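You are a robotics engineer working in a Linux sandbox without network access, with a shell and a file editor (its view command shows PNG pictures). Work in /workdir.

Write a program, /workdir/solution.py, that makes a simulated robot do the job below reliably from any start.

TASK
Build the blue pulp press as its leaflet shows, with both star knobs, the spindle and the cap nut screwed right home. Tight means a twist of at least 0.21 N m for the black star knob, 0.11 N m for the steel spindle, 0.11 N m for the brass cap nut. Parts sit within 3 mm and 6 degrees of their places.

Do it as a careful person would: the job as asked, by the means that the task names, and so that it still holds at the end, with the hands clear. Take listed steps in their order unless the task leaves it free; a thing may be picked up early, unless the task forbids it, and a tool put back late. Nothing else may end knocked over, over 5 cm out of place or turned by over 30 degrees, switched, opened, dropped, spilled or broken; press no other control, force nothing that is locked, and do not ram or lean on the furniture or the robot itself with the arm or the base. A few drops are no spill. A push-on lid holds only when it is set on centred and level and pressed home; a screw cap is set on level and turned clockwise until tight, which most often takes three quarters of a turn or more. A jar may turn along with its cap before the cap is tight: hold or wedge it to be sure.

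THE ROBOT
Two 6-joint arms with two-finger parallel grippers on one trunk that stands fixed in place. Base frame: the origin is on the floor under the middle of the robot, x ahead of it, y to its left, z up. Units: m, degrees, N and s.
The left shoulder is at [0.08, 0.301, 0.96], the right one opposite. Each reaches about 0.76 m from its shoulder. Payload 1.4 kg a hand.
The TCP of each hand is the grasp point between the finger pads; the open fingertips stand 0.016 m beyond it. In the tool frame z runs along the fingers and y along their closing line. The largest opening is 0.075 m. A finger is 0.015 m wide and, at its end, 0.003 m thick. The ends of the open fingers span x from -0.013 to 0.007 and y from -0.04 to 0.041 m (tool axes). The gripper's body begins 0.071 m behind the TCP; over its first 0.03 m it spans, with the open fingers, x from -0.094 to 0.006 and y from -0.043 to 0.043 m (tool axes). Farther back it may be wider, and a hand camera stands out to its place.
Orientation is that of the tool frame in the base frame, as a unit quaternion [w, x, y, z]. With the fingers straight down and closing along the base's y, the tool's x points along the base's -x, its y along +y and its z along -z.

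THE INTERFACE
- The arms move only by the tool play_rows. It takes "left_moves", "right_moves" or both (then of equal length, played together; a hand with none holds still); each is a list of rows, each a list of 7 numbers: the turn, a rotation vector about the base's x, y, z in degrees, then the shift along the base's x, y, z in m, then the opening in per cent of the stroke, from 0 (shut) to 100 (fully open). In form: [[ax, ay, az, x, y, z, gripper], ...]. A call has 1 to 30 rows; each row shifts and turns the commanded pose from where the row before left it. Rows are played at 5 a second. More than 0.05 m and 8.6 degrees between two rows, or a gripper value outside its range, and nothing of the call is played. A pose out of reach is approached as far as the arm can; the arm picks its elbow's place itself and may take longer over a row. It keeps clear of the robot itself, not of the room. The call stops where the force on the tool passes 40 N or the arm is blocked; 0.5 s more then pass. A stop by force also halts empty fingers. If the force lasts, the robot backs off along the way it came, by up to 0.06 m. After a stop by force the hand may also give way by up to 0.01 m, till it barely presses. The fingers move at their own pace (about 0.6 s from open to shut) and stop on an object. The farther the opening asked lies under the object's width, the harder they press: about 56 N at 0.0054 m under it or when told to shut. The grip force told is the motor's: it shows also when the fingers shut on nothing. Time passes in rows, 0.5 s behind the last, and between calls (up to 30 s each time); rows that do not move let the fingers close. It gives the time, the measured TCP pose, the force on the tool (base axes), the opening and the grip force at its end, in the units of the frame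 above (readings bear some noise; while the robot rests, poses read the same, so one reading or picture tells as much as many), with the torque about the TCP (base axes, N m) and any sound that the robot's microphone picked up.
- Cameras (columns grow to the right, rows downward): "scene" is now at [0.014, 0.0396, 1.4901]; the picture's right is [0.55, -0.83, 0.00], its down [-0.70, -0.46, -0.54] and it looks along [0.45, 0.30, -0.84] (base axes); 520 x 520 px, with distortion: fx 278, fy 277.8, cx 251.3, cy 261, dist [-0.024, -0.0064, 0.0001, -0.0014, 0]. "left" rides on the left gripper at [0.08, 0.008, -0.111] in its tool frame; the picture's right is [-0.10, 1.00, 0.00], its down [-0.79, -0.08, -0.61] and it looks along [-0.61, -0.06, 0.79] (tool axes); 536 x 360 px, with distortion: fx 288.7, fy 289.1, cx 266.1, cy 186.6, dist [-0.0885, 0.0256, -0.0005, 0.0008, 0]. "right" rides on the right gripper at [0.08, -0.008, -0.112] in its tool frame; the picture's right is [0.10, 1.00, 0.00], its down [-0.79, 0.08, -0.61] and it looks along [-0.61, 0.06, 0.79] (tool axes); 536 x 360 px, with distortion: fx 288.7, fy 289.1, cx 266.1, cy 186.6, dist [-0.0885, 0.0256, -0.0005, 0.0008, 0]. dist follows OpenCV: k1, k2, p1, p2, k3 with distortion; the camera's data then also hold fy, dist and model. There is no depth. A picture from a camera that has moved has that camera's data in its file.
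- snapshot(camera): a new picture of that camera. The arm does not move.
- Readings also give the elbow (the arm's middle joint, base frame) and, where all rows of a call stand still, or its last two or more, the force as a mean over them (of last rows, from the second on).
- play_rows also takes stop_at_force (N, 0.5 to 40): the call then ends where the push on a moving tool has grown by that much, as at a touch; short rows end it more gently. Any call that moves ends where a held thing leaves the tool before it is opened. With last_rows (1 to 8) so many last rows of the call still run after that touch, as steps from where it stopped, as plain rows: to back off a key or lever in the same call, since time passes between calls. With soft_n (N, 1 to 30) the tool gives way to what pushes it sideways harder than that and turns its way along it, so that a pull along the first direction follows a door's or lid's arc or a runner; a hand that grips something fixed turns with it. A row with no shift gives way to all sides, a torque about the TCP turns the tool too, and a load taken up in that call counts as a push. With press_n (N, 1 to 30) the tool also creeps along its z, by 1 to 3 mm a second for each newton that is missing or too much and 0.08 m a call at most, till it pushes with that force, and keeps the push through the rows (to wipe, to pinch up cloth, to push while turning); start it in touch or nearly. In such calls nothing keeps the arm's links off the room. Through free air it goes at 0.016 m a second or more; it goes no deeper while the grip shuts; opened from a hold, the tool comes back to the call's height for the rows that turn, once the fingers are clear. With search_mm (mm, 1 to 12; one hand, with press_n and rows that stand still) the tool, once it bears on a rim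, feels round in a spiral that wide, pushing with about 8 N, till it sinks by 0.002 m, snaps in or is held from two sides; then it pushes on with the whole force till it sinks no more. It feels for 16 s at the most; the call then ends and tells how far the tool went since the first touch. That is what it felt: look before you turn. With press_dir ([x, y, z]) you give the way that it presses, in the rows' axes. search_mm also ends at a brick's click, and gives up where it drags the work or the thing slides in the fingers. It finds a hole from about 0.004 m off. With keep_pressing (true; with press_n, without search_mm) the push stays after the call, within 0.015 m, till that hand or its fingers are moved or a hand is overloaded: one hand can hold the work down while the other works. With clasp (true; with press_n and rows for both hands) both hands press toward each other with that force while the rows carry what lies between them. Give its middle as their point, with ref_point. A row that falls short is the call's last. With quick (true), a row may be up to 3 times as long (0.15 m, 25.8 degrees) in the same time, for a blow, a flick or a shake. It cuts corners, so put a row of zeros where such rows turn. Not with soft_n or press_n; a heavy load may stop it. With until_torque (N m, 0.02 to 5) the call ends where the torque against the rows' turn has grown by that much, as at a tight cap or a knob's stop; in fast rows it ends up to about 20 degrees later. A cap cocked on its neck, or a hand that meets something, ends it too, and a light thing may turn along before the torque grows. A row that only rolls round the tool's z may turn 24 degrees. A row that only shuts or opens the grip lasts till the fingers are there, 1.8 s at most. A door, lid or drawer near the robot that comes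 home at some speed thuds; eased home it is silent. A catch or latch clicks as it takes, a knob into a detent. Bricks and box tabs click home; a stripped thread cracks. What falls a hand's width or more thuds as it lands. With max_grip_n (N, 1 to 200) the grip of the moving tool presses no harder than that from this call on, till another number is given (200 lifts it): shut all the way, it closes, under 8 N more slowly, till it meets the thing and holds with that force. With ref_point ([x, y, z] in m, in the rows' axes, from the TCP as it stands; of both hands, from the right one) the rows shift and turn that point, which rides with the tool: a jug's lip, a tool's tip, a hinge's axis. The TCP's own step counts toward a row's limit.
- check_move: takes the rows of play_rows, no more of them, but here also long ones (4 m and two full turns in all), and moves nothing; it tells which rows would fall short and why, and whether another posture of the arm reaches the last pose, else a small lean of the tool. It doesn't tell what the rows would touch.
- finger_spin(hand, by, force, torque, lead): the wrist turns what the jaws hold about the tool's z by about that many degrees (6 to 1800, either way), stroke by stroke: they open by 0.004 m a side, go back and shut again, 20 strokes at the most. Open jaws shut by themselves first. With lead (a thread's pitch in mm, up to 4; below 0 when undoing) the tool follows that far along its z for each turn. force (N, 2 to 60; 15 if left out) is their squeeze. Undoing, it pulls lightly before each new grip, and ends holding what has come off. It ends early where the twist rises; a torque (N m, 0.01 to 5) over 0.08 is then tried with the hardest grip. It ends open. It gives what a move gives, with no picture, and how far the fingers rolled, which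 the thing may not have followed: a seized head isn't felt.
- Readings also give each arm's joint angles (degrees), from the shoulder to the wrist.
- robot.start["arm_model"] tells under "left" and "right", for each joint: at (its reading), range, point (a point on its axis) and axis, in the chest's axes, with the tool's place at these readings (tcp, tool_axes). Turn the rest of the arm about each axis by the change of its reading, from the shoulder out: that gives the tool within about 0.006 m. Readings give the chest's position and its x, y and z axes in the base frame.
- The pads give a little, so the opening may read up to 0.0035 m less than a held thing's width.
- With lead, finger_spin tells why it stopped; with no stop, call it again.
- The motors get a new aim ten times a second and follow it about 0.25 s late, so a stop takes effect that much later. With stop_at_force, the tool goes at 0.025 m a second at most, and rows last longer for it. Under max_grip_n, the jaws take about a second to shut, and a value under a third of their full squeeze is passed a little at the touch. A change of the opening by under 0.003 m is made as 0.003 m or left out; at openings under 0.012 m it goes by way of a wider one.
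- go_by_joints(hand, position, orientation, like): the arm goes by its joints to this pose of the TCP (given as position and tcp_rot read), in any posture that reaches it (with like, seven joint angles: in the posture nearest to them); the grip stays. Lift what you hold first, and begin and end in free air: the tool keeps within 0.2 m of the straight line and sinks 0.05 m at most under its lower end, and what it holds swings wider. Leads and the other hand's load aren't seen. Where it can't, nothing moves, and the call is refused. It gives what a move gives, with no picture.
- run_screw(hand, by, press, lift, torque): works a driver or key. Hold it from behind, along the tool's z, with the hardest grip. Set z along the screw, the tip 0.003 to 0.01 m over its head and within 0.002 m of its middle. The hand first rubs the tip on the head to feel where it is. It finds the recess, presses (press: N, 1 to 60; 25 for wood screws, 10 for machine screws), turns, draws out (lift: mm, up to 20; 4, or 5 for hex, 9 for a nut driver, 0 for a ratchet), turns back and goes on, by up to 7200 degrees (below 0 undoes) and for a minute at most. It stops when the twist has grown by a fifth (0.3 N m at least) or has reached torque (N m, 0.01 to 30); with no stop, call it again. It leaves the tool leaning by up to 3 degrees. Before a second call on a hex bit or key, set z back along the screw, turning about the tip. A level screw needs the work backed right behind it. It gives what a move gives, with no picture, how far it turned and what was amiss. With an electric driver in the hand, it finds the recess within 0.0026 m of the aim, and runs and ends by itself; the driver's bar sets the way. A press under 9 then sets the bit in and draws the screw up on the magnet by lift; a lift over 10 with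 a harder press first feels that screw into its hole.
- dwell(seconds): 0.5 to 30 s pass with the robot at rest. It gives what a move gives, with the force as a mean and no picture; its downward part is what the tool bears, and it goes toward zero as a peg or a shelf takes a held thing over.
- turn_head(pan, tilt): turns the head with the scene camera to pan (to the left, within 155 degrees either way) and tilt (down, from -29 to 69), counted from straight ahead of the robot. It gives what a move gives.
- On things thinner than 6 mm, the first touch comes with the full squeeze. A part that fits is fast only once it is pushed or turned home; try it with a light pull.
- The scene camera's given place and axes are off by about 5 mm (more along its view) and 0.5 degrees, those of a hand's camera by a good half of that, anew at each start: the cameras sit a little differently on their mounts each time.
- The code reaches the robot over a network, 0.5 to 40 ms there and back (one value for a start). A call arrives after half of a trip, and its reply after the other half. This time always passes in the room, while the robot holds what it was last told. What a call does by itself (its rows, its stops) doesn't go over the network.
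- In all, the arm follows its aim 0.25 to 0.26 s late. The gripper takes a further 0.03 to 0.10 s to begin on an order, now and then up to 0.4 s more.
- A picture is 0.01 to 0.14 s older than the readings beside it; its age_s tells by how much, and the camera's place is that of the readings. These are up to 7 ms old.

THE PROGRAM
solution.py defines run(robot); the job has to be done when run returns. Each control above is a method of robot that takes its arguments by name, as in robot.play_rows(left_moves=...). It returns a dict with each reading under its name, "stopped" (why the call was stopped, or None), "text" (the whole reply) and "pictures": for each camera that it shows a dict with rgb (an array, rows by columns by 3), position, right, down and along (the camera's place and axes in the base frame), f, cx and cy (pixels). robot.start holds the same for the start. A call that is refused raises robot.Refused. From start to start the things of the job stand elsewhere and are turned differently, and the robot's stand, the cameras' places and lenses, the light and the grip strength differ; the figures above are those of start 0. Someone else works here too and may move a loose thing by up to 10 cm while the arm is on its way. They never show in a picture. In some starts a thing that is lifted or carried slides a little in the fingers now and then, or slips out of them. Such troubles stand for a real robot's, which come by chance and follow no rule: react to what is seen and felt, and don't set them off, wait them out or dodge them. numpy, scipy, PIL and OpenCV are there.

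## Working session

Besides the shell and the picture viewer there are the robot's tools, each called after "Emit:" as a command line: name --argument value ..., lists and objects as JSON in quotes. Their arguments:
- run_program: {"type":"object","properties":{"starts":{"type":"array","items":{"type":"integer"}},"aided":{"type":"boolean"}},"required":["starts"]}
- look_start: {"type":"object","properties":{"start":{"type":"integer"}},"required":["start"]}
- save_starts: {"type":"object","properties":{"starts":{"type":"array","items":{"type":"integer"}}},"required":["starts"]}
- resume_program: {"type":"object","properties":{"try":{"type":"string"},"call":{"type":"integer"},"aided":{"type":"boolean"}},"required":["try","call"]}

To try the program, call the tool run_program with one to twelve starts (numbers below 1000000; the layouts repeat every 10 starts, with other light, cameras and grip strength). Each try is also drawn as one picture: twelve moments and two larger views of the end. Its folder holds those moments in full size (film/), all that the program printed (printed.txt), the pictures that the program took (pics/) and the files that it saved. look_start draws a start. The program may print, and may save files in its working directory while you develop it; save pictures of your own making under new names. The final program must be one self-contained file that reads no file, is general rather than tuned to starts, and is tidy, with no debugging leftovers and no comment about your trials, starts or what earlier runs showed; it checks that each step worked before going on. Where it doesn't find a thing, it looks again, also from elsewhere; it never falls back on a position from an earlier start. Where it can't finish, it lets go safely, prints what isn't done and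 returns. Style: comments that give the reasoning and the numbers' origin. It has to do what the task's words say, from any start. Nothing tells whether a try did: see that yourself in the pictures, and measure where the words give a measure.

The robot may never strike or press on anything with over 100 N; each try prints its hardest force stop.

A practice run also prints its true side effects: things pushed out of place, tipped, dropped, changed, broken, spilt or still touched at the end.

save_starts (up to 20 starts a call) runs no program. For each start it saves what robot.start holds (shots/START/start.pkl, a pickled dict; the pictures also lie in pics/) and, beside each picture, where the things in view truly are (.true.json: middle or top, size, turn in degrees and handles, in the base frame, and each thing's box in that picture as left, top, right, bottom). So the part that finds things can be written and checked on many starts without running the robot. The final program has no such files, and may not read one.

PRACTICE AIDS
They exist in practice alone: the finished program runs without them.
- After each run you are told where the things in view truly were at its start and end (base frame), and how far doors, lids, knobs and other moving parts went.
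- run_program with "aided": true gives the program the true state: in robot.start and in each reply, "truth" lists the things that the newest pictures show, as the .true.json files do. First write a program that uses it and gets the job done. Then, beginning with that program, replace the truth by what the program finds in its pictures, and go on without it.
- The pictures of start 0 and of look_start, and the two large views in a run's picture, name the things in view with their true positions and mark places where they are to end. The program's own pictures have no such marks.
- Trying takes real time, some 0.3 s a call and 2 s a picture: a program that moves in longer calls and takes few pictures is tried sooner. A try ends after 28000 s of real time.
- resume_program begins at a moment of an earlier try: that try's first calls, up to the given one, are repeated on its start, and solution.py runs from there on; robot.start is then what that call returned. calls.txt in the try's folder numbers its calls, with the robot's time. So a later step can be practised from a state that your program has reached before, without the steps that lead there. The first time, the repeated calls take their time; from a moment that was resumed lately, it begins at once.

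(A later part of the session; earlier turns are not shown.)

```bash
cd /workdir; for d in runs/027_start102 runs/027_start112 runs/027_start122 runs/027_start99 runs/027_start109; do echo "== $d"; grep -v -E "\] (rake|spot|glints) |   trim" $d/dev.txt | cut -c1-230; done
```

```text
== runs/027_start102
start 102 /workdir/runs/027_start102
[72] spindle #1 15.46
[83] spindle #2 -10.67
[88] spindle #3 -1.47
[91] spindle #4 -1.09
[94] spindle #5 -2.65
== checkpoint survey 94 t 215.1 wall 346 cpu 89 MB 384
[('base', [0.562, -0.063, 0.734]), ('leaflet', [0.761, 0.01, 0.734]), ('yoke', [0.398, -0.183, 0.734]), ('holder', [0.559, -0.224, 0.734]), ('ram', [0.628, 0.14, 0.734]), ('wheel', [0.429, -0.38, 0.734]), ('knob', [0.481, -0.288, 
   before [([0.74, -0.087, 0.754], 140.0, 90)] hoe True [-7. 14.  5.] [-35. -61.   1.]
[100] eye #6 0.73 1.00
[102] eye #7 0.72 1.00
[108] grip [ 0.1  0.  -0.4 -0.  -0.1  1.1] 0.0189
[110] hold #8 0.64 0.61 0.52 [-0.2  0.2  0.1  0.1  0.1  0.1] inhand [ 0.3 -0.2  9.2] 15.10
[114] lying #9 8.74 1.00 [ 0.   0.  -2.   2.4 -2.8  0. ]
   true [([0.74, -0.087, 0.754], 140.0, 90)]
[120] lying #10 7.76 1.00 [-0.   0.  -0.   2.8  0.1  0. ]
   true [([0.74, -0.087, 0.754], 140.0, 90)]
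[126] hooked [ 0.2  0.  -0.3  1.5  0.2 -9.6]
[127] raked [ -0.6   2.   -0.4  -5.3  -5.3 -10.3]
[130] hold #11 0.84 0.81 0.64 [ 0.1 -0.1 -0.  -0.3  0.   0.4] inhand [-0.  -0.1  9.6] 15.00
[159] spindle #12 21.98
[159] again #13 True
   truth [([0.728, -0.119, 0.754], 132.0, 90)] believed [0.731, -0.11, 0.749]
   after [([0.728, -0.119, 0.754], 132.0, 90)] [([0.53, -0.42, 0.78], -93.0, 0), ([0.614, -0.318, 0.78], -168.0, 0)] [([0.531, -0.07, 0.828], -90.0, 0)] holds 0.0
   before [([0.728, -0.119, 0.754], 132.0, 90)] hoe True [-1. 21. -1.] [-43. -67.   0.]
[166] eye #14 0.78 1.00
[168] eye #15 0.72 1.00
[175] grip [-0.   0.3  0.  -0.6  0.3  0.6] 0.0189
[177] hold #16 0.74 0.67 0.58 [-0.2  0.   0.1 -0.4  0.2 -1. ] inhand [-0.9 -0.1  7.7] 14.80
[181] lying #17 11.40 1.00 [-0.   0.  -2.   0.4 -5.   0. ]
   true [([0.728, -0.119, 0.754], 132.0, 90)]
[187] lying #18 11.45 1.00 [ 0.   0.  -0.   1.4  0.8  0. ]
   true [([0.728, -0.119, 0.754], 132.0, 90)]
[197] hooked [ 0.4 -0.8 -0.1  2.4 -0.  -1.2]
[198] raked [ -0.8   2.6  -1.4  -8.4  -9.6 -12.9]
[201] hold #19 0.86 0.83 0.72 [ 0.1 -0.5 -0.  -0.3 -0.4 -0.2] inhand [-0.7 -0.3  7.4] 14.30
[233] spindle #20 20.94
[233] again #21 True
   truth [([0.718, -0.146, 0.754], 124.0, 90)] believed [0.721, -0.139, 0.749]
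   after [([0.718, -0.146, 0.754], 124.0, 90)] [([0.533, -0.42, 0.78], -91.0, 0), ([0.614, -0.318, 0.78], -168.0, 0)] [([0.531, -0.07, 0.828], -90.0, 0)] holds 0.22210285989468517
done fetch only
== runs/027_start112
start 112 /workdir/runs/027_start112
[71] spindle #1 19.91
== checkpoint survey 71 t 163.5 wall 287 cpu 73 MB 384
[('base', [0.563, -0.067, 0.732]), ('leaflet', [0.763, 0.007, 0.732]), ('yoke', [0.398, -0.186, 0.732]), ('holder', [0.56, -0.227, 0.732]), ('ram', [0.629, 0.137, 0.732]), ('wheel', [0.428, -0.383, 0.732]), ('knob', [0.481, -0.291
   before [([0.74, -0.087, 0.754], 140.0, 90)] hoe True [-5. 15.  6.] [-30. -52.  -0.]
[75] eye #2 0.78 1.00
[77] eye #3 0.77 1.00
[87] grip [ 0.3  0.3 -1.  -1.3  0.5 -2.4] 0.0189
[89] hold #4 0.79 0.74 0.65 [-0.1  0.1  0.   0.1  0.  -0.8] inhand [-1.8 -0.1  5.3] 14.70
[92] lying #5 0.0000 0.31 [  0.   -0.  -18.   -8.8 -27.8   0. ]
   true [([0.74, -0.087, 0.754], 140.0, 90)]
[94] lying #6 0.0000 0.29 [  0.    0.  -18.   -0.8 -19.8   0. ]
   true [([0.74, -0.087, 0.754], 140.0, 90)]
[99] hooked [ 0.5 -1.1 -0.4  4.4  1.5  1.1]
[100] raked [-1.2  1.7 -0.8 -5.6 -9.1 -9.9]
[103] hold #7 0.82 0.78 0.66 [-0.1 -0.   0.  -0.2  0.1  0.3] inhand [-2.  -0.1  5.5] 14.60
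[129] spindle #8 23.72
[129] again #9 True
   truth [([0.737, -0.098, 0.754], 147.0, 90)] believed [0.74, -0.093, 0.747]
   after [([0.737, -0.098, 0.754], 147.0, 90)] [([0.533, -0.421, 0.78], -93.0, 0), ([0.614, -0.318, 0.78], -168.0, 0)] [([0.531, -0.07, 0.828], -90.0, 0)] holds 0.0
   before [([0.737, -0.098, 0.754], 147.0, 90)] hoe True [-1. 17.  4.] [-26. -43.   0.]
[132] eye #10 0.82 1.00
[134] eye #11 0.81 1.00
[139] grip [ 0.1  0.1 -0.1 -0.4 -0.3  1.5] 0.0189
[141] hold #12 0.75 0.70 0.61 [-0.1  0.1  0.   0.2 -0.1 -0.2] inhand [ 0.3 -0.2  9.4] 15.00
[145] lying #13 5.00 0.78 [ 0.   0.  -2.   4.9 -2.6  0. ]
   true [([0.737, -0.098, 0.754], 147.0, 90)]
[150] lying #14 5.35 0.65 [ 0.   0.   1.  -5.5  2.1  0. ]
   true [([0.737, -0.098, 0.754], 147.0, 90)]
[161] hooked [ 0.7 -1.3 -0.2  4.8  2.   1.5]
[162] raked [ -1.2   2.1  -0.3  -7.5  -6.  -13.1]
[165] hold #15 0.77 0.74 0.65 [-0.1 -0.3  0.  -0.2  0.1 -0.1] inhand [ 0.4 -0.2  9.2] 14.70
[198] spindle #16 20.73
[198] again #17 True
   truth [([0.737, -0.099, 0.754], 146.0, 90)] believed [0.739, -0.095, 0.747]
   after [([0.737, -0.099, 0.754], 146.0, 90)] [([0.532, -0.42, 0.78], -91.0, 0), ([0.614, -0.318, 0.78], -168.0, 0)] [([0.531, -0.07, 0.828], -90.0, 0)] holds 0.0
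   before [([0.737, -0.099, 0.754], 146.0, 90)] hoe True [ 0. 15.  5.] [-15. -26.  -0.]
[202] eye #18 0.78 1.00
[204] eye #19 0.85 1.00
[214] grip [-0.1 -0.2  0.1  0.8  0.  -0. ] 0.0189
[216] hold #20 0.73 0.70 0.61 [-0.  -0.1  0.  -0.1 -0.1 -1.1] inhand [ 0.6 -0.1  6.7] 15.10
[220] lying #21 0.0000 0.35 [  0.    0.  -18.   -8.1 -26.9   0. ]
   true [([0.737, -0.099, 0.754], 146.0, 90)]
[226] lying #22 0.0000 0.24 [  0.   -0.  -18.   -0.1 -18.9   0. ]
   true [([0.737, -0.099, 0.754], 146.0, 90)]
[233] hooked [ 0.  -1.4  0.1  3.7  2.2 -1.3]
[234] raked [-0.5  0.5 -0.2 -1.7 -5.1 -5.5]
[237] hold #23 0.88 0.84 0.73 [-0.  -0.3  0.  -0.4  0.1  0.1] inhand [ 0.5 -0.1  6.8] 14.80
[266] spindle #24 24.17
[266] again #25 True
   truth [([0.736, -0.101, 0.754], 132.0, 90)] believed [0.739, -0.097, 0.747]
   after [([0.736, -0.101, 0.754], 132.0, 90)] [([0.535, -0.42, 0.78], -91.0, 0), ([0.614, -0.318, 0.78], -168.0, 0)] [([0.531, -0.07, 0.828], -90.0, 0)] holds 0.0
   before [([0.736, -0.101, 0.754], 132.0, 90)] hoe True [-6. 17.  2.] [-47. -76.   0.]
[270] eye #26 0.80 1.00
[272] eye #27 0.81 1.00
[276] grip [ 0.1  0.5  0.  -0.5  0.5 -0.8] 0.0189
[278] hold #28 0.77 0.74 0.65 [-0.1 -0.1  0.   0.3 -0.  -0.1] inhand [-0.4 -0.2  7.3] 14.50
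[281] lying #29 12.02 1.00 [-0.   0.  -2.   3.7  1.7  0. ]
   true [([0.736, -0.101, 0.754], 132.0, 90)]
[287] lying #30 12.56 1.00 [ 0.   0.  -0.  -0.6 -0.5  0. ]
   true [([0.736, -0.101, 0.754], 132.0, 90)]
[294] hooked [-0.3 -1.1  0.3  3.6  0.8 -2.8]
[295] raked [-0.5  0.5 -0.3 -0.7 -4.4 -2.5]
[298] hold #31 0.90 0.87 0.76 [-0.  -0.3  0.  -0.4 -0.  -0. ] inhand [-0.5 -0.2  7.2] 14.10
[324] spindle #32 34.20
[324] again #33 True
   truth [([0.724, -0.148, 0.754], 155.0, 90)] believed [0.728, -0.144, 0.747]
   after [([0.724, -0.148, 0.754], 155.0, 90)] [([0.533, -0.419, 0.78], -91.0, 0), ([0.614, -0.318, 0.78], -168.0, 0)] [([0.531, -0.07, 0.828], -90.0, 0)] holds 0.1782064930098169
done fetch only
== runs/027_start122
start 122 /workdir/runs/027_start122
[73] spindle #1 22.27
== checkpoint survey 73 t 167.3 wall 273 cpu 77 MB 384
[('base', [0.56, -0.066, 0.733]), ('leaflet', [0.759, 0.006, 0.733]), ('yoke', [0.396, -0.186, 0.733]), ('holder', [0.557, -0.227, 0.733]), ('ram', [0.627, 0.137, 0.733]), ('wheel', [0.426, -0.382, 0.733]), ('knob', [0.478, -0.291
   before [([0.74, -0.087, 0.754], 140.0, 90)] hoe True [-7. 16.  3.] [-40. -69.   0.]
[79] eye #2 0.82 1.00
[81] eye #3 0.78 1.00
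[86] grip [-0.2 -0.4 -0.1  0.1 -0.2  1.3] 0.0189
[88] hold #4 0.70 0.67 0.53 [ 0.  -0.3 -0.   0.4 -0.2  0.3] inhand [ 1.2 -0.1  9.4] 15.20
[92] lying #5 2.44 0.75 [ 0.   0.  -2.   4.9 -2.1  0. ]
[92] mishap the spindle is not where it was
[98] hold #6 0.81 0.78 0.74 [-0.   2.8  0.   3.8 -0.1  0.5] inhand [ 2.2 -0.3 10.7] 17.90
[98] staging -1 0.46 0.80
[98] plan pillar 0.73 1 15 45.00 0.0000 False
[124] spindle #7 21.59
[124] again #8 True
   truth [([0.74, -0.087, 0.754], 140.0, 90)] believed [0.739, -0.082, 0.747]
   before [([0.74, -0.087, 0.754], 140.0, 90)] hoe True [-7. 16.  3.] [-30. -52.  -0.]
[131] eye #9 0.77 1.00
[133] eye #10 0.79 1.00
[137] grip [ 0.1 -0.  -0.   0.3  0.7  2.3] 0.0192
[139] hold #11 0.78 0.75 0.66 [ 0.  -0.3 -0.  -0.7 -0.2 -1. ] inhand [-0.1 -0.2  9.2] 14.60
[142] lying #12 0.0000 0.50 [  0.   -0.  -18.   -8.8 -27.8   0. ]
   true [([0.74, -0.087, 0.754], 140.0, 90)]
[147] lying #13 0.0000 0.40 [  0.    0.  -18.   -0.8 -19.8   0. ]
   true [([0.74, -0.087, 0.754], 140.0, 90)]
[156] hooked [ 0.8 -0.9 -0.1  3.6  1.5 -1.3]
[157] raked [-0.4  0.5 -0.6 -0.5 -4.1 -0.6]
[160] hold #14 0.84 0.83 0.74 [-0.1 -0.6  0.  -0.9  0.   0.6] inhand [-0.5 -0.2  9.7] 14.00
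[192] spindle #15 23.98
[192] again #16 True
   truth [([0.739, -0.103, 0.754], 152.0, 90)] believed [0.74, -0.097, 0.747]
   after [([0.739, -0.103, 0.754], 152.0, 90)] [([0.53, -0.416, 0.78], -50.0, 0), ([0.614, -0.318, 0.78], -168.0, 0)] [([0.531, -0.07, 0.828], -90.0, 0)] holds 0.04634878006702471
[192] staging -1 0.12 0.54
[192] plan spindle 0.0734 1 225 202.50 202.50 False
[196] lying #17 6.55 1.00 [ 0.   0.  -0.  -1.9 -4.   0. ]
   true [([0.739, -0.103, 0.754], 152.0, 90)]
[198] lying #18 5.16 1.00 [ 0.   0.  -2.   2.9  1.2  0. ]
   true [([0.739, -0.103, 0.754], 152.0, 90)]
[210] grip [-2.1 -0.7 -0.1 -1.2 -0.5  1.4] 0.0092
[212] hold #19 0.41 0.42 0.29 [ 0.   0.9  0.  -1.3  0.1 -0.4] inhand [-13.7   0.1  28.4] -35.50
done fetch only
== runs/027_start99
start 99 /workdir/runs/027_start99
[69] spindle #1 32.24
== checkpoint survey 69 t 161.8 wall 279 cpu 80 MB 384
[('base', [0.488, 0.311, 0.733]), ('leaflet', [0.565, 0.481, 0.733]), ('yoke', [0.45, 0.129, 0.733]), ('holder', [0.585, 0.159, 0.733]), ('ram', [0.345, 0.569, 0.733]), ('wheel', [0.793, 0.228, 0.733]), ('knob', [0.663, 0.297, 0.7
   before [([0.783, 0.227, 0.752], -94.0, 0)] hoe True [ 26. -12.  21.] [-80.   8.   0.]
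[72] eye #2 0.84 1.00
[74] eye #3 0.87 1.00
[80] grip [ 0.5  0.6  1.4 -0.7 -0.3  0.9] 0.0192
[82] hold #4 0.36 0.37 0.50 [  0.1  -7.4   0.  -13.4   0.4   7.3] inhand [-7.6  0.4 19.6] -32.40
[87] eye #5 0.77 0.96
[92] eye #6 0.83 1.00
[96] hooked [-0.  -0.4 -0.   2.  -0.  -6.2]
[97] raked [ 0.7  1.8  0.  -7.5  1.8 -7.3]
[100] hold #7 0.26 0.36 0.55 [ 0.4 11.2  0.2 11.3 -0.9 13.6] inhand [-6.7 -0.  27.9] -21.20
[116] again #8 True
   truth [([0.74, 0.241, 0.752], -95.0, 0)] believed [0.749, 0.241, 0.745]
   after [([0.74, 0.241, 0.752], -95.0, 0)] [([0.444, 0.048, 0.78], 75.0, 0), ([0.33, 0.169, 0.78], -51.0, 0)] [([0.46, 0.29, 0.828], -45.0, 0)] holds 0.13375583088557383
[116] staging -1 0.23 0.82
[116] plan wheel 0.19 0 55 330.00 307.50 False
[120] eye #9 0.53 1.00
[122] eye #10 0.41 0.70
[132] grip [ 0.5 -0.4 -0.4  0.8  0.2  0.4] 0.0252
[134] hold #11 0.51 0.43 0.34 [ 0.1  0.8 -0.2  0.4  0.  -3.1] inhand [0.9 0.1 4.8] 55.90
done fetch only
== runs/027_start109
start 109 /workdir/runs/027_start109
[73] spindle #1 43.22
== checkpoint survey 73 t 171.0 wall 291 cpu 71 MB 384
[('base', [0.487, 0.315, 0.733]), ('leaflet', [0.565, 0.484, 0.733]), ('yoke', [0.45, 0.133, 0.733]), ('holder', [0.585, 0.164, 0.733]), ('ram', [0.343, 0.573, 0.733]), ('wheel', [0.792, 0.233, 0.733]), ('knob', [0.664, 0.303, 0.7
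   before [([0.783, 0.227, 0.752], -94.0, 0)] hoe True [30. -8. 19.] [-80.   7.   1.]
[76] eye #2 0.84 1.00
[78] eye #3 0.79 1.00
[88] grip [ 0.2  0.4  0.5 -1.2  0.3 -0.4] 0.0192
   ! play_rows stopped in row 8 (left hand): the held thing left the tool; the commanded pose is now the measured one [] None [([0.02, -0.06, 0.01], [-0.2, 0.1, -2.0])]
[90] mishap the left arm stopped in row 8 (left hand): the held thing left the tool; the commanded pose is now the measured one
[99] again #4 True
   truth [([0.444, 0.048, 0.78], 75.0, 0), ([0.328, 0.173, 0.78], -46.0, 0)] believed [0.335, 0.176, 0.773]
   before [([0.783, 0.227, 0.752], -94.0, 0)] hoe True [ 26. -13.  20.] [-80.   7.   1.]
[102] eye #5 0.84 1.00
[104] eye #6 0.78 1.00
[110] grip [ 0.2  0.4  0.2 -0.7  0.1  0.1] 0.0189
[112] hold #7 0.66 0.63 0.47 [-0.  -0.  -0.   0.3  0.2 -1. ] inhand [-0.2  0.2  6.9] -20.20
[116] eye #8 0.77 0.75
[123] eye #9 0.80 1.00
[131] hooked [-0.3 -0.9  0.3  1.6 -0.4 -2.8]
[132] raked [ 0.2  0.8  0.2 -2.2  1.7 -2.1]
[135] hold #10 0.73 0.69 0.60 [ 0.1 -0.1  0.  -0.2 -0.1  0.1] inhand [-0.4  0.2  7. ] -20.30
[153] again #11 True
   truth [([0.758, 0.245, 0.752], -98.0, 0)] believed [0.766, 0.25, 0.745]
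   after [([0.758, 0.245, 0.752], -98.0, 0)] [([0.444, 0.048, 0.78], 75.0, 0), ([0.332, 0.173, 0.78], -46.0, 0)] [([0.46, 0.29, 0.828], -45.0, 0)] holds 0.0
   before [([0.758, 0.245, 0.752], -98.0, 0)] hoe True [29. -7. 21.] [-40.   3.   0.]
[157] eye #12 0.89 1.00
[159] eye #13 0.85 1.00
[166] grip [-0.1 -0.1  0.1 -0.8  0.4  1. ] 0.0189
[168] hold #14 0.63 0.64 0.48 [-0.  -0.2 -0.   0.6  0.3 -0.4] inhand [-0.2  0.3  8.4] -15.10
[171] eye #15 0.84 0.94
[178] eye #16 0.79 1.00
[188] hooked [-0.3 -0.9  0.   3.3 -0.5 -2.2]
[189] raked [ 0.6  1.2 -0.  -5.   2.2 -8.5]
[192] hold #17 0.73 0.70 0.60 [ 0.2 -0.   0.1 -0.8 -0.3  0.9] inhand [-0.9  0.2  9.4] -15.10
[208] again #18 True
   truth [([0.736, 0.251, 0.752], -96.0, 0)] believed [0.744, 0.257, 0.745]
   after [([0.736, 0.251, 0.752], -96.0, 0)] [([0.444, 0.048, 0.78], 75.0, 0), ([0.33, 0.173, 0.78], -47.0, 0)] [([0.46, 0.29, 0.828], -45.0, 0)] holds 0.22112176747302487
[208] staging -1 0.27 0.77
[208] plan wheel 0.27 0 50 345.00 307.50 False
[211] eye #19 0.69 0.88
[213] eye #20 0.58 1.00
[222] grip [ 0.1  0.1  0.2 -0.2 -0.2  1.7] 0.0248
[224] hold #21 0.53 0.63 0.54 [-0.   0.5  0.  -0.7  0.2 -2.3] inhand [0.4 0.2 7. ] 50.40
done fetch only
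```

```bash
cd /workdir; cat src/90_run.py src/80_handling.py
```

```text
# ------------------------------------------------------------------------------- the job

class Job(Screwing):

    def __init__(self, robot):
        super().__init__(robot)
        self.placed, self.started = [], set()

    def order(self):
        """The parts and their seats, in the order of the leaflet."""
        hosts = {"base": self.base}
        for name, part in PARTS.items():
            if self.lacking(name):
                raise Mishap(f"a {name} is nowhere to be seen")
            # Of two like parts, each goes to the rod on its own side.
            alike = sorted(self.named(name), key=lambda t: t.T[:3, 3] @ self.base.T[:3, 0])
            for thing, place in zip(alike, part.seats):
                yield thing, Frame(place, hosts[part.host])
                hosts[name] = thing

    def hemmed_in(self, steps):
        """The parts that no hand will get at with ease, once the press has grown to their turn."""
        places, found = {thing: thing.local for thing, _ in steps}, []
        for thing, seat in steps:
            found += [thing] * int(self.holds(thing, thing.T).max() < 0.12)
            thing.local = seat.T
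        for thing, place in places.items():
            thing.local = place
        return found

    def build(self):
        steps = list(self.order())
        awkward = self.hemmed_in(steps)
        for thing, seat in steps:
            if thing in awkward:
                self.persevere(lambda: thing not in self.hemmed_in(steps) or self.fetch(thing, seat),
                               thing, seat, 5)
        for thing, seat in steps:
            if not self.persevere(lambda: self.advance(thing, seat), thing, seat, 12):
                raise Mishap(f"the {thing.name} could not be fitted")
            self.placed.append(thing.name)

    def persevere(self, step, thing, seat, tries):
        """Repeats a step till it reports success, starting afresh after each mishap."""
        trouble, self.setbacks = None, 0
        for _ in range(tries):
            try:
                if trouble:
                    self.recover(thing, seat)
                    trouble = None
                if step():
                    return True
            except Mishap as mishap:
                trouble, self.setbacks = mishap, self.setbacks + 1
                print(f"{mishap}; trying again".capitalize())
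                self.note("mishap", mishap)
                if isinstance(mishap, Lost):
                    self.missing.add(mishap.thing)
        if trouble:
            self.recover(thing, seat)
        return False

    def fetch(self, thing, seat):
        """Moves a part to a handier place before its turn. Tells whether that is all that
        can be done for it now."""
        place, host = seat.local, PARTS[thing.name].host
        while host != "base":       # its hosts are not in their places yet
            place, host = PARTS[host].seats[0] @ place, PARTS[host].host
        carry = self.plan(thing, Frame(place, self.base), early=True)
        if carry:
            self.take(carry)
            self.set_down(carry)
            return True
        pull = self.plan_rake(thing)
        if pull:
            self.rake(thing, pull)
        return not pull

    def advance(self, thing, seat):
        """One carry, and the screwing if it was the last. Tells whether the part is home."""
        if thing not in self.started:
            carry = self.plan(thing, seat)
            if carry is None:
                pull = not thing.parent and self.plan_rake(thing)
                if not pull:
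                    raise Lost(thing, f"no hand gets at the {thing.name}")
                self.rake(thing, pull)
                return False
            self.take(carry)
            if carry.stop is not None:
                self.set_down(carry)
                return False
            self.insert(carry, seat)
            self.started.add(thing)
        if PARTS[thing.name].thread:
            self.screw(thing, seat)
        return True

    def free_hand(self, arm, seat):
        """Gets a hand out of a tight spot, and notices if it has lost its part."""
        thing, rise = arm.held, 0.04
        if thing:
            arm.play([], 4)     # fingers that have lost their part take a moment to shut
        if thing and arm.opening < arm.gripped / 2:
            thing.attach(None)
            arm.held = None
            self.missing.add(thing)
        elif thing and near_seat(thing, seat):
            rise = max(PARTS[thing.name].entry * MM + 0.02 - height(thing, seat), 0.01)
        if not arm.held and arm.asked == 0:
            arm.grip(arm.opening + 0.012)
        if self.clearance(arm, arm.q[None], arm.riders())[0] < ROOMY - MM:
            arm.rise(rise)

    def recover(self, part, seat):
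        """Empties the hands, and looks for whatever is not where it was thought to be."""
        for arm in self.arms:
            self.free_hand(arm, seat)
        for arm in self.arms:
            if arm.held:
                self.park(self.other(arm))
                try:
                    self.check_hold(arm)
                except Mishap:
                    self.missing.add(arm.held)
                aside = self.plan(arm.held, seat, self.carry)
                if aside is None:
                    raise Mishap(f"there is no room to put the {arm.held.name} down")
                self.set_down(aside)
        while self.missing:
            thing = min(self.missing, key=self.things.index)
            self.started.discard(thing)
            if not (thing is part and near_seat(thing, seat) and self.find_at_seat(thing, seat)):
                self.find_again(thing)
            elif self.sits(thing, seat, PARTS[thing.name].thread * MM):
                self.settle(thing, seat, PARTS[thing.name].thread * MM)
                self.started.add(thing)
            self.missing.discard(thing)

    def finish(self):
        """Leaves the hands empty and clear, and says what isn't done."""
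        for arm in self.arms:
            for _ in range(3):
                try:
                    self.let_go(arm)
                    self.draw_back()
                    self.park(arm)
                    break
                except Mishap as mishap:
                    print(f"While clearing away: {mishap}")
        wanted = collections.Counter({name: len(part.seats) for name, part in PARTS.items()})
        undone = list((wanted - collections.Counter(self.placed)).elements())
        print("Not done: " + ", ".join(undone) if undone else "The press is built.")

    def let_go(self, arm):
        """Lowers what a hand still holds till something bears it, and opens the fingers."""
        while arm.held:
            before = arm.hand.T[2, 3]
            with contextlib.suppress(Halted):
                arm.move(arm.line(shift(z=-0.015) @ arm.hand.T), 0.2, free=False)
            if before - arm.hand.T[2, 3] < 0.008:
                self.release(arm, None, 0.05)
        if arm.asked == 0:
            arm.grip(arm.opening + 0.012)


def run(robot):
    job = Job(robot)
    try:
        job.survey()
        job.build()
    except Mishap as mishap:
        print(f"Gave up: {mishap}")
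    finally:
        job.finish()


# ------------------------------------------------------------------- taking and setting down

FAIR = np.array([2.5, 2.5, 3, 1.2 * MM, 1.2 * MM, 3 * MM])      # near enough for open fingers
CAUGHT = 0.014      # friction leaves a hand 10 mm off at worst; with more, it leans on something
WOBBLE = spread((1.5, 1.5, 3), (1.5, 1.5, 2))   # of a part that has been let go on the press
SPUN = dict(knob=10, dish=3, yoke=1)    # degrees by which a part's turn may be misjudged


def height(thing, seat):
    return carried(inverse(seat.T), thing.T[:3, 3])[2]


def near_seat(thing, seat):
    return norm(gap(thing.T, seat.T)[3:5]) < 0.02


def spin_of(thing, T):
    """Degrees by which a thing is turned about its axis from the pose T."""
    return bearing((inverse(T) @ thing.T)[:3, 0])


def upright(thing, seat, rise):
    """The pose so high over a seat in which a part is turned as it is now."""
    return seat.T @ shift(z=rise) @ turn("z", spin_of(thing, seat.T))


def slack(part):
    """How well a part is lined up before it goes in. The yoke's eyes are 75 mm from its
    middle, so that 0.4 degrees of turn use up half of their play."""
    twist = {0: 8, 1: 2, 2: 0.4}[part.turns]
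    return np.array([2, 2, twist, 0.45 * part.play * MM, 0.45 * part.play * MM, 2.5 * MM])


class Handling(Planner):

    carry = None        # the one that was begun last

    def press(self):
        return [t for t in self.things if self.base in t.chain()]

    def find_spin(self, views, thing):
        if thing.name in SPUN:
            hunt(views, [thing], self.things, thing,
                 twist_grid((turning(thing.T[:3, 2], SPUN[thing.name] / 2), 7)))

    def eye_on(self, arm, thing, reach):
        """Finds, in a new picture, where a thing and its neighbours are from the hand."""
        view, lying = self.look(arm), thing.name == "spindle" and not thing.parent
        near = [t for t in self.things if norm(t.T[:3, 3] - thing.T[:3, 3]) < 0.2 + t.shape.radius
                and t is not arm.held and (t.parent or t.name not in ("leaflet", "spindle"))]
        hunt([view], near if lying else self.press() if thing.parent else [thing], self.things, arm.hand,
             twist_grid(*[(sliding(axis, 1.5), reach) for axis in view.camera.T[:3, :2].T]))
        freedom = {t: spread((0, 0, 1), (2, 2, 0)) for t in near if t not in self.press()}
        freedom[arm.hand] = spread(0.4, 3)
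        freedom[thing] = spread((0, 0, 5), (0.15, 0.15, 2) if thing.parent else (3, 3, 0))
        self.find_spin([view], thing)
        found = fit([view], near, self.things, freedom, (6, 6, 4, 4, 3, 2, 2))[0]
        arm.believe()
        others = [t for t in self.things if t is not thing]
        shown = view.shows(carried(thing.T, thing.shape.skin), others).mean()
        if lying:
            merit, seen = self.match_spindle([view], spot_under(thing, self.table), 4 + 2 * reach, thing.T[:3, 2])
            self.note("lying", view, [seen], merit, shown, gap(thing.T, seen.T))
            there = merit > 4 and seen.T[:3, 2] @ thing.T[:3, 2] > 0.9
            if there and shown > 0.4:
                thing.T = seen.T @ turn("z", spin_of(thing, seen.T))    # its roll doesn't show
        else:
            self.note("eye", view, [t for t in near if t is not thing] + [thing], found[thing], shown)
            there = found[thing] > (0.25 if thing.parent else 0.3)
        # Of a part that is largely hidden, one picture proves nothing.
        if not there and shown > (0.7 if lying else 0.3):
            raise Lost(thing, f"the {thing.name} is not where it was")

    def surround(self, arm, thing, grasp, spin, spare):
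        """Brings the open fingers down round a thing, along the plane of their pads."""
        planned = thing.T

        def tool(rise):
            # A round part is taken from the planned side, however the pictures find it turned.
            turned = 0 if PARTS[thing.name].turns else spin_of(thing, planned)
            return raised(thing.T @ grasp.tool(spin - turned), rise)

        def column(rises):
            Q = arm.joints(np.array([tool(rise) for rise in rises]))
            return Q, self.clearance(arm, Q, finger_balls(arm.asked), [thing]) / MM

        clear = max(top(thing) - carried(tool(0), PINCH)[2] + 0.018, 0.02)   # tips over its top
        self.park(self.other(arm))
        arm.asked = grasp.gape(spare)
        rises = np.arange(clear + 0.03, 0.019, -0.01)
        hovers, room = column(rises)
        margin = np.minimum(np.minimum(arm.leeway(hovers), room / 2), 3)
        highest = np.minimum.accumulate(margin[::-1])[::-1].round().argmax()
        clear = min(clear, rises[highest])
        enough = min(column(np.linspace(0, clear, 6))[1].min(), 8) - 3.5
        self.travel(arm, hovers[highest])
        self.eye_on(arm, thing, 6)
        if column(np.linspace(0, clear, 6))[1].min() < enough:
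            raise Mishap(f"there is less room round the {thing.name} than it seemed")
        arm.move(arm.line(tool(clear)), 0.5)
        self.eye_on(arm, thing, 2)
        arm.trim(tool(clear), FAIR * [1, 1, 1, 1.5, 1.5, 2], PINCH, 5)
        arm.move(arm.line(tool(2 * MM)), 0.25)
        blocked = norm(gap(arm.hand.T, tool(2 * MM))[3:]) > CAUGHT
        if blocked or arm.trim(tool(0.5 * MM), np.r_[FAIR[:5], 1.2 * MM], PINCH, 6) > 4:
            raise Mishap(f"the fingers don't get round the {thing.name}")

    def rake(self, thing, pull):
        """Draws a part nearer. The hook may be aimed up to 6 mm under the table, so as to
        slide on it for sure; at full stretch the soft arm makes 1 N of that."""
        arm, hoe, start, end = pull
        self.park(self.other(arm))
        self.draw_back()
        if hoe:
            self.take(hoe)
        else:
            arm.grip(0)
            arm.play([], 3)
        tip, clear = carried(hoe.thing.local, FOOT) if hoe else TIP[:3, 3], top(thing) - self.table + 0.016
        tool = lambda hook, rise=0: shift(*thing.T[:3, 3] + rise * UP) @ hook @ shift(*-tip)
        self.travel(arm, arm.joints(tool(start, clear)))
        for reach in (6, 2):
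            self.eye_on(arm, thing, reach)
            if arm.leeway(arm.joints(np.array([tool(start), tool(start, clear)]))).min() < 0:
                raise Mishap(f"the {thing.name} lies farther off than it seemed")
            arm.trim(tool(start, clear), FAIR, tip, 5)
        arm.move(arm.line(tool(start, 0.014)), 0.2)
        arm.trim(tool(start, 0.014), FAIR, tip, 4)
        arm.sink(carried(arm.hand.T, tip)[2] - carried(tool(start), tip)[2], tip)
        self.note("hooked", gap(arm.hand.T @ shift(*tip), tool(start) @ shift(*tip)))
        twist = gap(start, end)
        arm.move(arm.joints(tool(nudged(start, np.outer(np.linspace(0.1, 1, 10), twist)))), 0.2, free=False)
        self.note("raked", gap(arm.hand.T @ shift(*tip), tool(end) @ shift(*tip)))
        drawn = twist[3:] * [1, 1, 0]
        thing.T = shift(*drawn) @ thing.T
        self.missing.add(thing)
        arm.move(arm.line(shift(*-4 * MM * unit(drawn)) @ arm.hand.T), 0.2, free=False)
        arm.rise(clear + 0.02)
        if hoe:
            self.check_hold(arm)
            self.set_down(hoe)
        self.find_again(thing)

    def take(self, carry):
        self.carry = carry
        thing, arm, grasp = carry[:3]
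        rise, spare = headroom(thing, thing.parent)
        self.surround(arm, thing, grasp, carry.spin, spare)
        arm.grip(0, PARTS[thing.name].squeeze)
        self.note("grip", gap(thing.T @ grasp.tool(carry.spin), arm.hand.T), arm.opening)
        if abs(arm.opening - (grasp.width - MM)) > 4 * MM:
            raise Lost(thing, f"the fingers missed the {thing.name}")
        thing.attach(arm.hand)
        arm.held, arm.gripped = thing, arm.opening
        # The pads have centred it and set it square to themselves.
        planned, y = inverse(grasp.tool(carry.spin)), np.array([0, 1, 0])
        pivot = shift(*carried(inverse(planned), PINCH))
        off, axis = gap(planned @ pivot, thing.local @ pivot), planned[:3, 2] * (1 - y)
        off = np.r_[off[:3] * y + (off[:3] @ axis) * axis, off[3:] * (1 - y)]
        thing.local = nudged(planned @ pivot, off) @ inverse(pivot)
        arm.rise(rise, 0.4)
        self.check_hold(arm)

    def slip(self, arm, mm, degrees):
        """The freedom of a part between the pads: it may slide along them and swing about
        the closing line."""
        thing, (x, y, z) = arm.held, arm.hand.T[:3, :3].T
        pinch = carried(arm.hand.T, PINCH) - thing.T[:3, 3]
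        return np.array([sliding(x, mm), sliding(z, mm), turning(y, degrees, pinch),
                         sliding(y, 1 if thing.name == "knob" else 0.4), turning(x, 0.3, pinch),
                         turning(z, 0.3, pinch),
                         turning(thing.T[:3, 2], SPUN.get(thing.name, 0))]).T

    def check_hold(self, arm):
        """Measures how the part lies in the fingers; it may have slid or turned there. The
        farther a fit strays from what was known, the more edges it has to gain."""
        thing, view = arm.held, self.look(arm)
        if arm.opening < arm.gripped / 2:
            raise Mishap(f"the {thing.name} has slipped out")
        A, known, fits = self.slip(arm, 1, 1.5).T, thing.local, []
        for reach, handicap in ((0, 0), (3, 0.03), (9, 0.12)):
            thing.local = known
            if reach and thing.name in SPUN:
                hunt([view], [thing], [thing], thing, twist_grid(
                    (A[6] / 2, {"yoke": 30}.get(thing.name, 7)), (2 * A[0], 2)))
            if reach:
                hunt([view], [thing], [thing], thing, twist_grid(*[(a, reach) for a in A[:3]]))
            found = fit([view], [thing], [thing], {thing: self.slip(arm, 1.5, 2)}, (6, 4, 4, 3, 2, 2))[0]
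            fits.append((found[thing] - handicap, thing.local))
        found, thing.local = max(fits, key=lambda option: option[0])
        self.note("hold", view, thing, [f for f, _ in fits], gap(known, thing.local))
        if found < 0.23:
            raise Mishap(f"the {thing.name} is not seen in the hand")

    def post_watcher(self, arm, point):
        """A hand's camera looks along its fingers and can't tell depth; so the other hand
        watches from the side, and from a new place each time. Returns the arms with a view."""
        watcher, thing = self.other(arm), arm.held
        watcher.asked = WIDEST
        Q, cameras = self.vantages(watcher, point, 0.15, 0.36, 30000)
        eyes, own = cameras[:, :3, 3], carried(arm.hand.T, arm.mount[:3, 3]) - point
        skin = carried(thing.T, thing.shape.skin)
        P = np.r_[skin[::1 + len(skin) // 20], point + Tube.ring(0.02, 0)[0][::6]]
        hands, balls = self.in_the_way(watcher)
        known = [t for t in self.things if t is not thing] + [hands[1 + self.arms.index(arm)]]
        merit = self.share_in_view(watcher, cameras, P) ** 2 / norm(eyes - point)
        merit *= 0.1 + np.abs(np.sin(np.radians(bearing(eyes - point) - bearing(own))))
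        merit *= np.minimum(norm(eyes - carried(watcher.hand.T, watcher.mount[:3, 3])), 0.12)
        best = np.argsort(-merit)[:60]
        merit = [merit[k] * in_sight(P, eyes[k], known, balls).mean() ** 2 for k in best]
        for k in best[np.argsort(merit)[::-1][:3]]:
            if self.travel(watcher, Q[k], insist=False):
                return [arm, watcher]
        return [arm]

    def sight_press(self, arms, thing, freedom, reach):
        """Fits the hands and one part against the press, in new pictures. Returns the shares
        of the edges found of the press and of that part."""
        views = [self.look(arm) for arm in arms]
        press = [t for t in self.press() if t is not thing]
        for view in views if reach else ():
            hunt([view], press, self.things, view.camera.parent, twist_grid(
                *[(sliding(axis, 1.2), reach) for axis in view.camera.T[:3, :2].T]))
        free = {arm.hand: spread(0.4, 3) if reach else spread(0.2, 1.5) for arm in arms}
        free.update({t: spread((0, 0, 0.3), (0.3, 0.3, 0.3)) for t in press if t is not self.base})
        free[thing] = freedom
        found, in_view, _ = fit(views, press + [thing], self.things, free, (6, 6, 4, 4, 3, 3, 2, 2))
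        if thing is arms[0].held and len(arms) > 1:
            # Along the holder's line of sight the fit may have caught on the wrong edges.
            first, hand = {frame: frame.local for frame in free}, arms[0].hand
            depth = unit((thing.T[:3, 3] - views[0].eye) * [1, 1, 0])
            hunt(views[1:], [thing], self.things, hand, twist_grid(
                (sliding(depth, 0.6), 12), (sliding(UP, 0.8), 4), (turning(hand.T[:3, 1], 1), 3)))
            second = fit(views, press + [thing], self.things, free, (4, 4, 3, 3, 2, 2))
            if second[0][thing] > found[thing]:
                found, in_view, _ = second
            else:
                for frame, local in first.items():
                    frame.local = local
        for arm in arms:
            arm.believe()
        of_press = np.average([found[t] for t in press], weights=[in_view[t] for t in press])
        self.note("sight", views, press + [thing], (of_press, found[thing]))
        return of_press, found[thing]

    def sight_hold(self, arms, reach=0):
        thing = arms[0].held
        of_press, of_part = self.sight_press(arms, thing, self.slip(arms[0], 1.5, 2), reach)
        if of_press < 0.35:
            raise Lost(self.base, "the press is not where it was")
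        if of_part < 0.35:
            self.check_hold(arms[0])

    def placing(self, carry, place):
        """The tool's pose that has the held part so high over a place, as it now lies in the
        fingers."""
        thing, turns = carry.arm.held, PARTS[carry.arm.held.name].turns
        turned = bearing((carry.grasp.tool(carry.spin_there) @ thing.local)[:3, 0])
        turned -= wrapped(turned, 360 / turns) if turns else 0
        return lambda rise: shift(z=rise) @ place.T @ turn("z", turned) @ inverse(thing.local)

    def set_down(self, carry):
        """Puts the held part on the table, aiming 5 mm under it to be sure of the touch."""
        arm, tool = carry.arm, self.placing(carry, Frame(carry.stop))
        self.travel(arm, arm.joints(tool(0.04)))
        arm.move(arm.line(tool(0.008)), 0.3)
        arm.trim(tool(0.008), FAIR * [1, 1, 3, 3, 3, 1], PINCH, 4)
        arm.sink(0.013, PINCH)
        thing = self.release(arm, None, 0.04)
        thing.T = carry.stop @ turn("z", spin_of(thing, carry.stop))

    def enter(self, arm, tool, seat):
        """Lines the held part up over its place and lowers it till its host guides it.
        Returns the arms that have a view of it."""
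        thing = arm.held
        part, hover = PARTS[thing.name], 4 * MM
        entry, free = part.entry * MM, (part.entry - part.thread) * MM
        plunge, enough = min(free + MM, 7 * MM), min(free - 1.5 * MM, 3.5 * MM)

        def poised():
            q = arm.joints(shift(*aside) @ tool(entry))
            return arm.pose(arm.sunk(q, -hover, thing.local[:3, 3]))

        # Should the pictures mislead, later tries are made farther, nearer and to the sides.
        for tried, (far, left) in enumerate([(0, 0), (0, 0), (1, 0), (0, 0), (-1, 0), (0, 1),
                                             (0, -1), (2, 0), (-2, 0)]):
            if tried % 2 == 0:
                self.check_hold(arm)
            if tried in (0, 3):
                arms = self.post_watcher(arm, carried(seat.T, [0, 0, entry]))
                self.sight_hold(arms, 6)
            heading = turn("z", bearing(arm.hand.T[:3, 2]))
            aside = carried(heading, [far, left, 0]) * part.play * MM
            for _ in range(3):
                if norm(gap(arm.hand.T, poised())[3:]) > 4 * MM:
                    arm.move([arm.joints(poised())], 0.15)
                arm.trim(poised(), slack(part), thing.local[:3, 3])
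                self.sight_hold(arms)
                miss = gap(thing.T, poised() @ thing.local)
                self.note("miss", miss)
                if np.abs(miss / slack(part)).max() < 1.4:
                    break
            over = height(thing, seat) - entry
            arm.sink(over + plunge, thing.local[:3, 3])
            self.note("depth", entry - height(thing, seat), gap(thing.T, seat.T))
            if MM < entry - height(thing, seat) < enough:
                # It is past the rim, but the shoulder's arc has it rubbing on one side.
                arm.move(arm.line(shift(*aside) @ tool(entry - plunge - MM)), 0.1, free=False)
                self.note("depth", entry - height(thing, seat), gap(thing.T, seat.T))
            depth = entry - height(thing, seat)
            if depth > enough:
                return arms
            arm.move([arm.sunk(arm.q, -hover - depth - 2 * MM, thing.local[:3, 3])], 0.15, free=False)
        raise Mishap(f"the {thing.name} won't go in")

    def insert(self, carry, seat):
        arm, thing = carry.arm, carry.arm.held
        part, tool = PARTS[thing.name], self.placing(carry, seat)
        entry, rest = part.entry * MM, part.thread * MM
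        self.travel(arm, arm.joints(tool(entry + 0.03)))
        arm.move(arm.line(tool(entry + 0.014)), 0.3)
        arms = self.enter(arm, tool, seat)
        if height(thing, seat) > rest + 4 * MM:
            arm.move(arm.line(tool(rest + 2 * MM)), 0.2, free=False)
        # Its guide leaves it some play, and the plays of a stack add up: so centre it.
        centred = tool(height(thing, seat))
        arm.trim(centred, FAIR * [1, 1, 1, 0.7, 0.7, 1], thing.local[:3, 3], 4)
        arm.sink(max(height(thing, seat) - rest, 0) + 2 * MM, thing.local[:3, 3])
        self.note("seat", gap(thing.T, seat.T))
        self.release(arm, self.base, np.clip(entry + 0.03, 0.04, 0.07))
        self.check_seat(arms, thing, seat, rest)

    def sits(self, thing, seat, rise):
        """Whether a part is in its seat, or as much over it as its thread may hold it up. At
        first only three quarters of the task's 3 mm and 6 degrees will do."""
        off, turns = gap(seat.T, thing.T)[3:] / MM, PARTS[thing.name].turns
        twist = wrapped(spin_of(thing, seat.T), 360 / turns) if turns else 0
        aloft = off[2] - np.clip(off[2], 0, (rise / MM + 3) * (rise > 0))
        worst = max(norm(off[:2]) / 3, abs(aloft) / 2.7, lean(thing.T) / 5.4, abs(twist) / 6)
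        return worst < min(0.75 + 0.1 * self.setbacks, 1)

    def check_seat(self, arms, thing, seat, rise):
        """Makes sure that a part is where it was put, `rise` over its seat."""
        thing.T = upright(thing, seat, rise)
        found = self.sight_press(arms, thing, WOBBLE, 2)[1]
        self.note("set", thing.name, gap(seat.T @ shift(z=rise), thing.T)[3:] * 1e3, lean(thing.T), spin_of(thing, seat.T), found)
        if found < 0.36:
            raise Lost(thing, f"the {thing.name} is not seen in its place")
        if not self.sits(thing, seat, rise):
            raise Mishap(f"the {thing.name} sits askew")
        self.settle(thing, seat, rise)

    def settle(self, thing, seat, rise):
        """A part that rests in its seat is level; the pictures only tell where it is in its play."""
        aside = gap(seat.T, thing.T)[3:5]
        thing.T = shift(*aside) @ upright(thing, seat, height(thing, seat) if rise else 0)

    def find_at_seat(self, thing, seat):
        """A part that was lost over its seat may well have slid down its guide. If so, about
        half of its edges or more show there; if not, a third at the most."""
        part, point, fits = PARTS[thing.name], seat.T[:3, 3], []
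        rises = [*np.arange(part.thread, -1, -2.5) * MM, np.clip(height(thing, seat), 0, part.entry * MM)]
        poses = [upright(thing, seat, rise) for rise in rises]
        thing.attach(self.base)
        thing.T = poses[0]
        with self.wary_of(thing):
            views = [self.glance(point, 0.07)]
            views.append(self.glance(point, 0.07, views))
        for T in poses:
            thing.T = T
            self.find_spin(views, thing)
            found, in_view, _ = fit(views, [thing], self.things, {thing: WOBBLE}, (4, 3, 2, 2))
            fits.append((found[thing] * (in_view[thing] > 15), thing.T))
        found, thing.T = max(fits, key=lambda option: option[0])
        self.note("at seat", views, [thing], [f for f, _ in fits], gap(seat.T, thing.T))
        return found > 0.42

    def release(self, arm, parent, rise):
        arm.relax()
        thing, arm.held = arm.held, None
        thing.attach(parent)
        arm.grip(arm.opening + 0.01)
        arm.rise(rise)
        return thing
```

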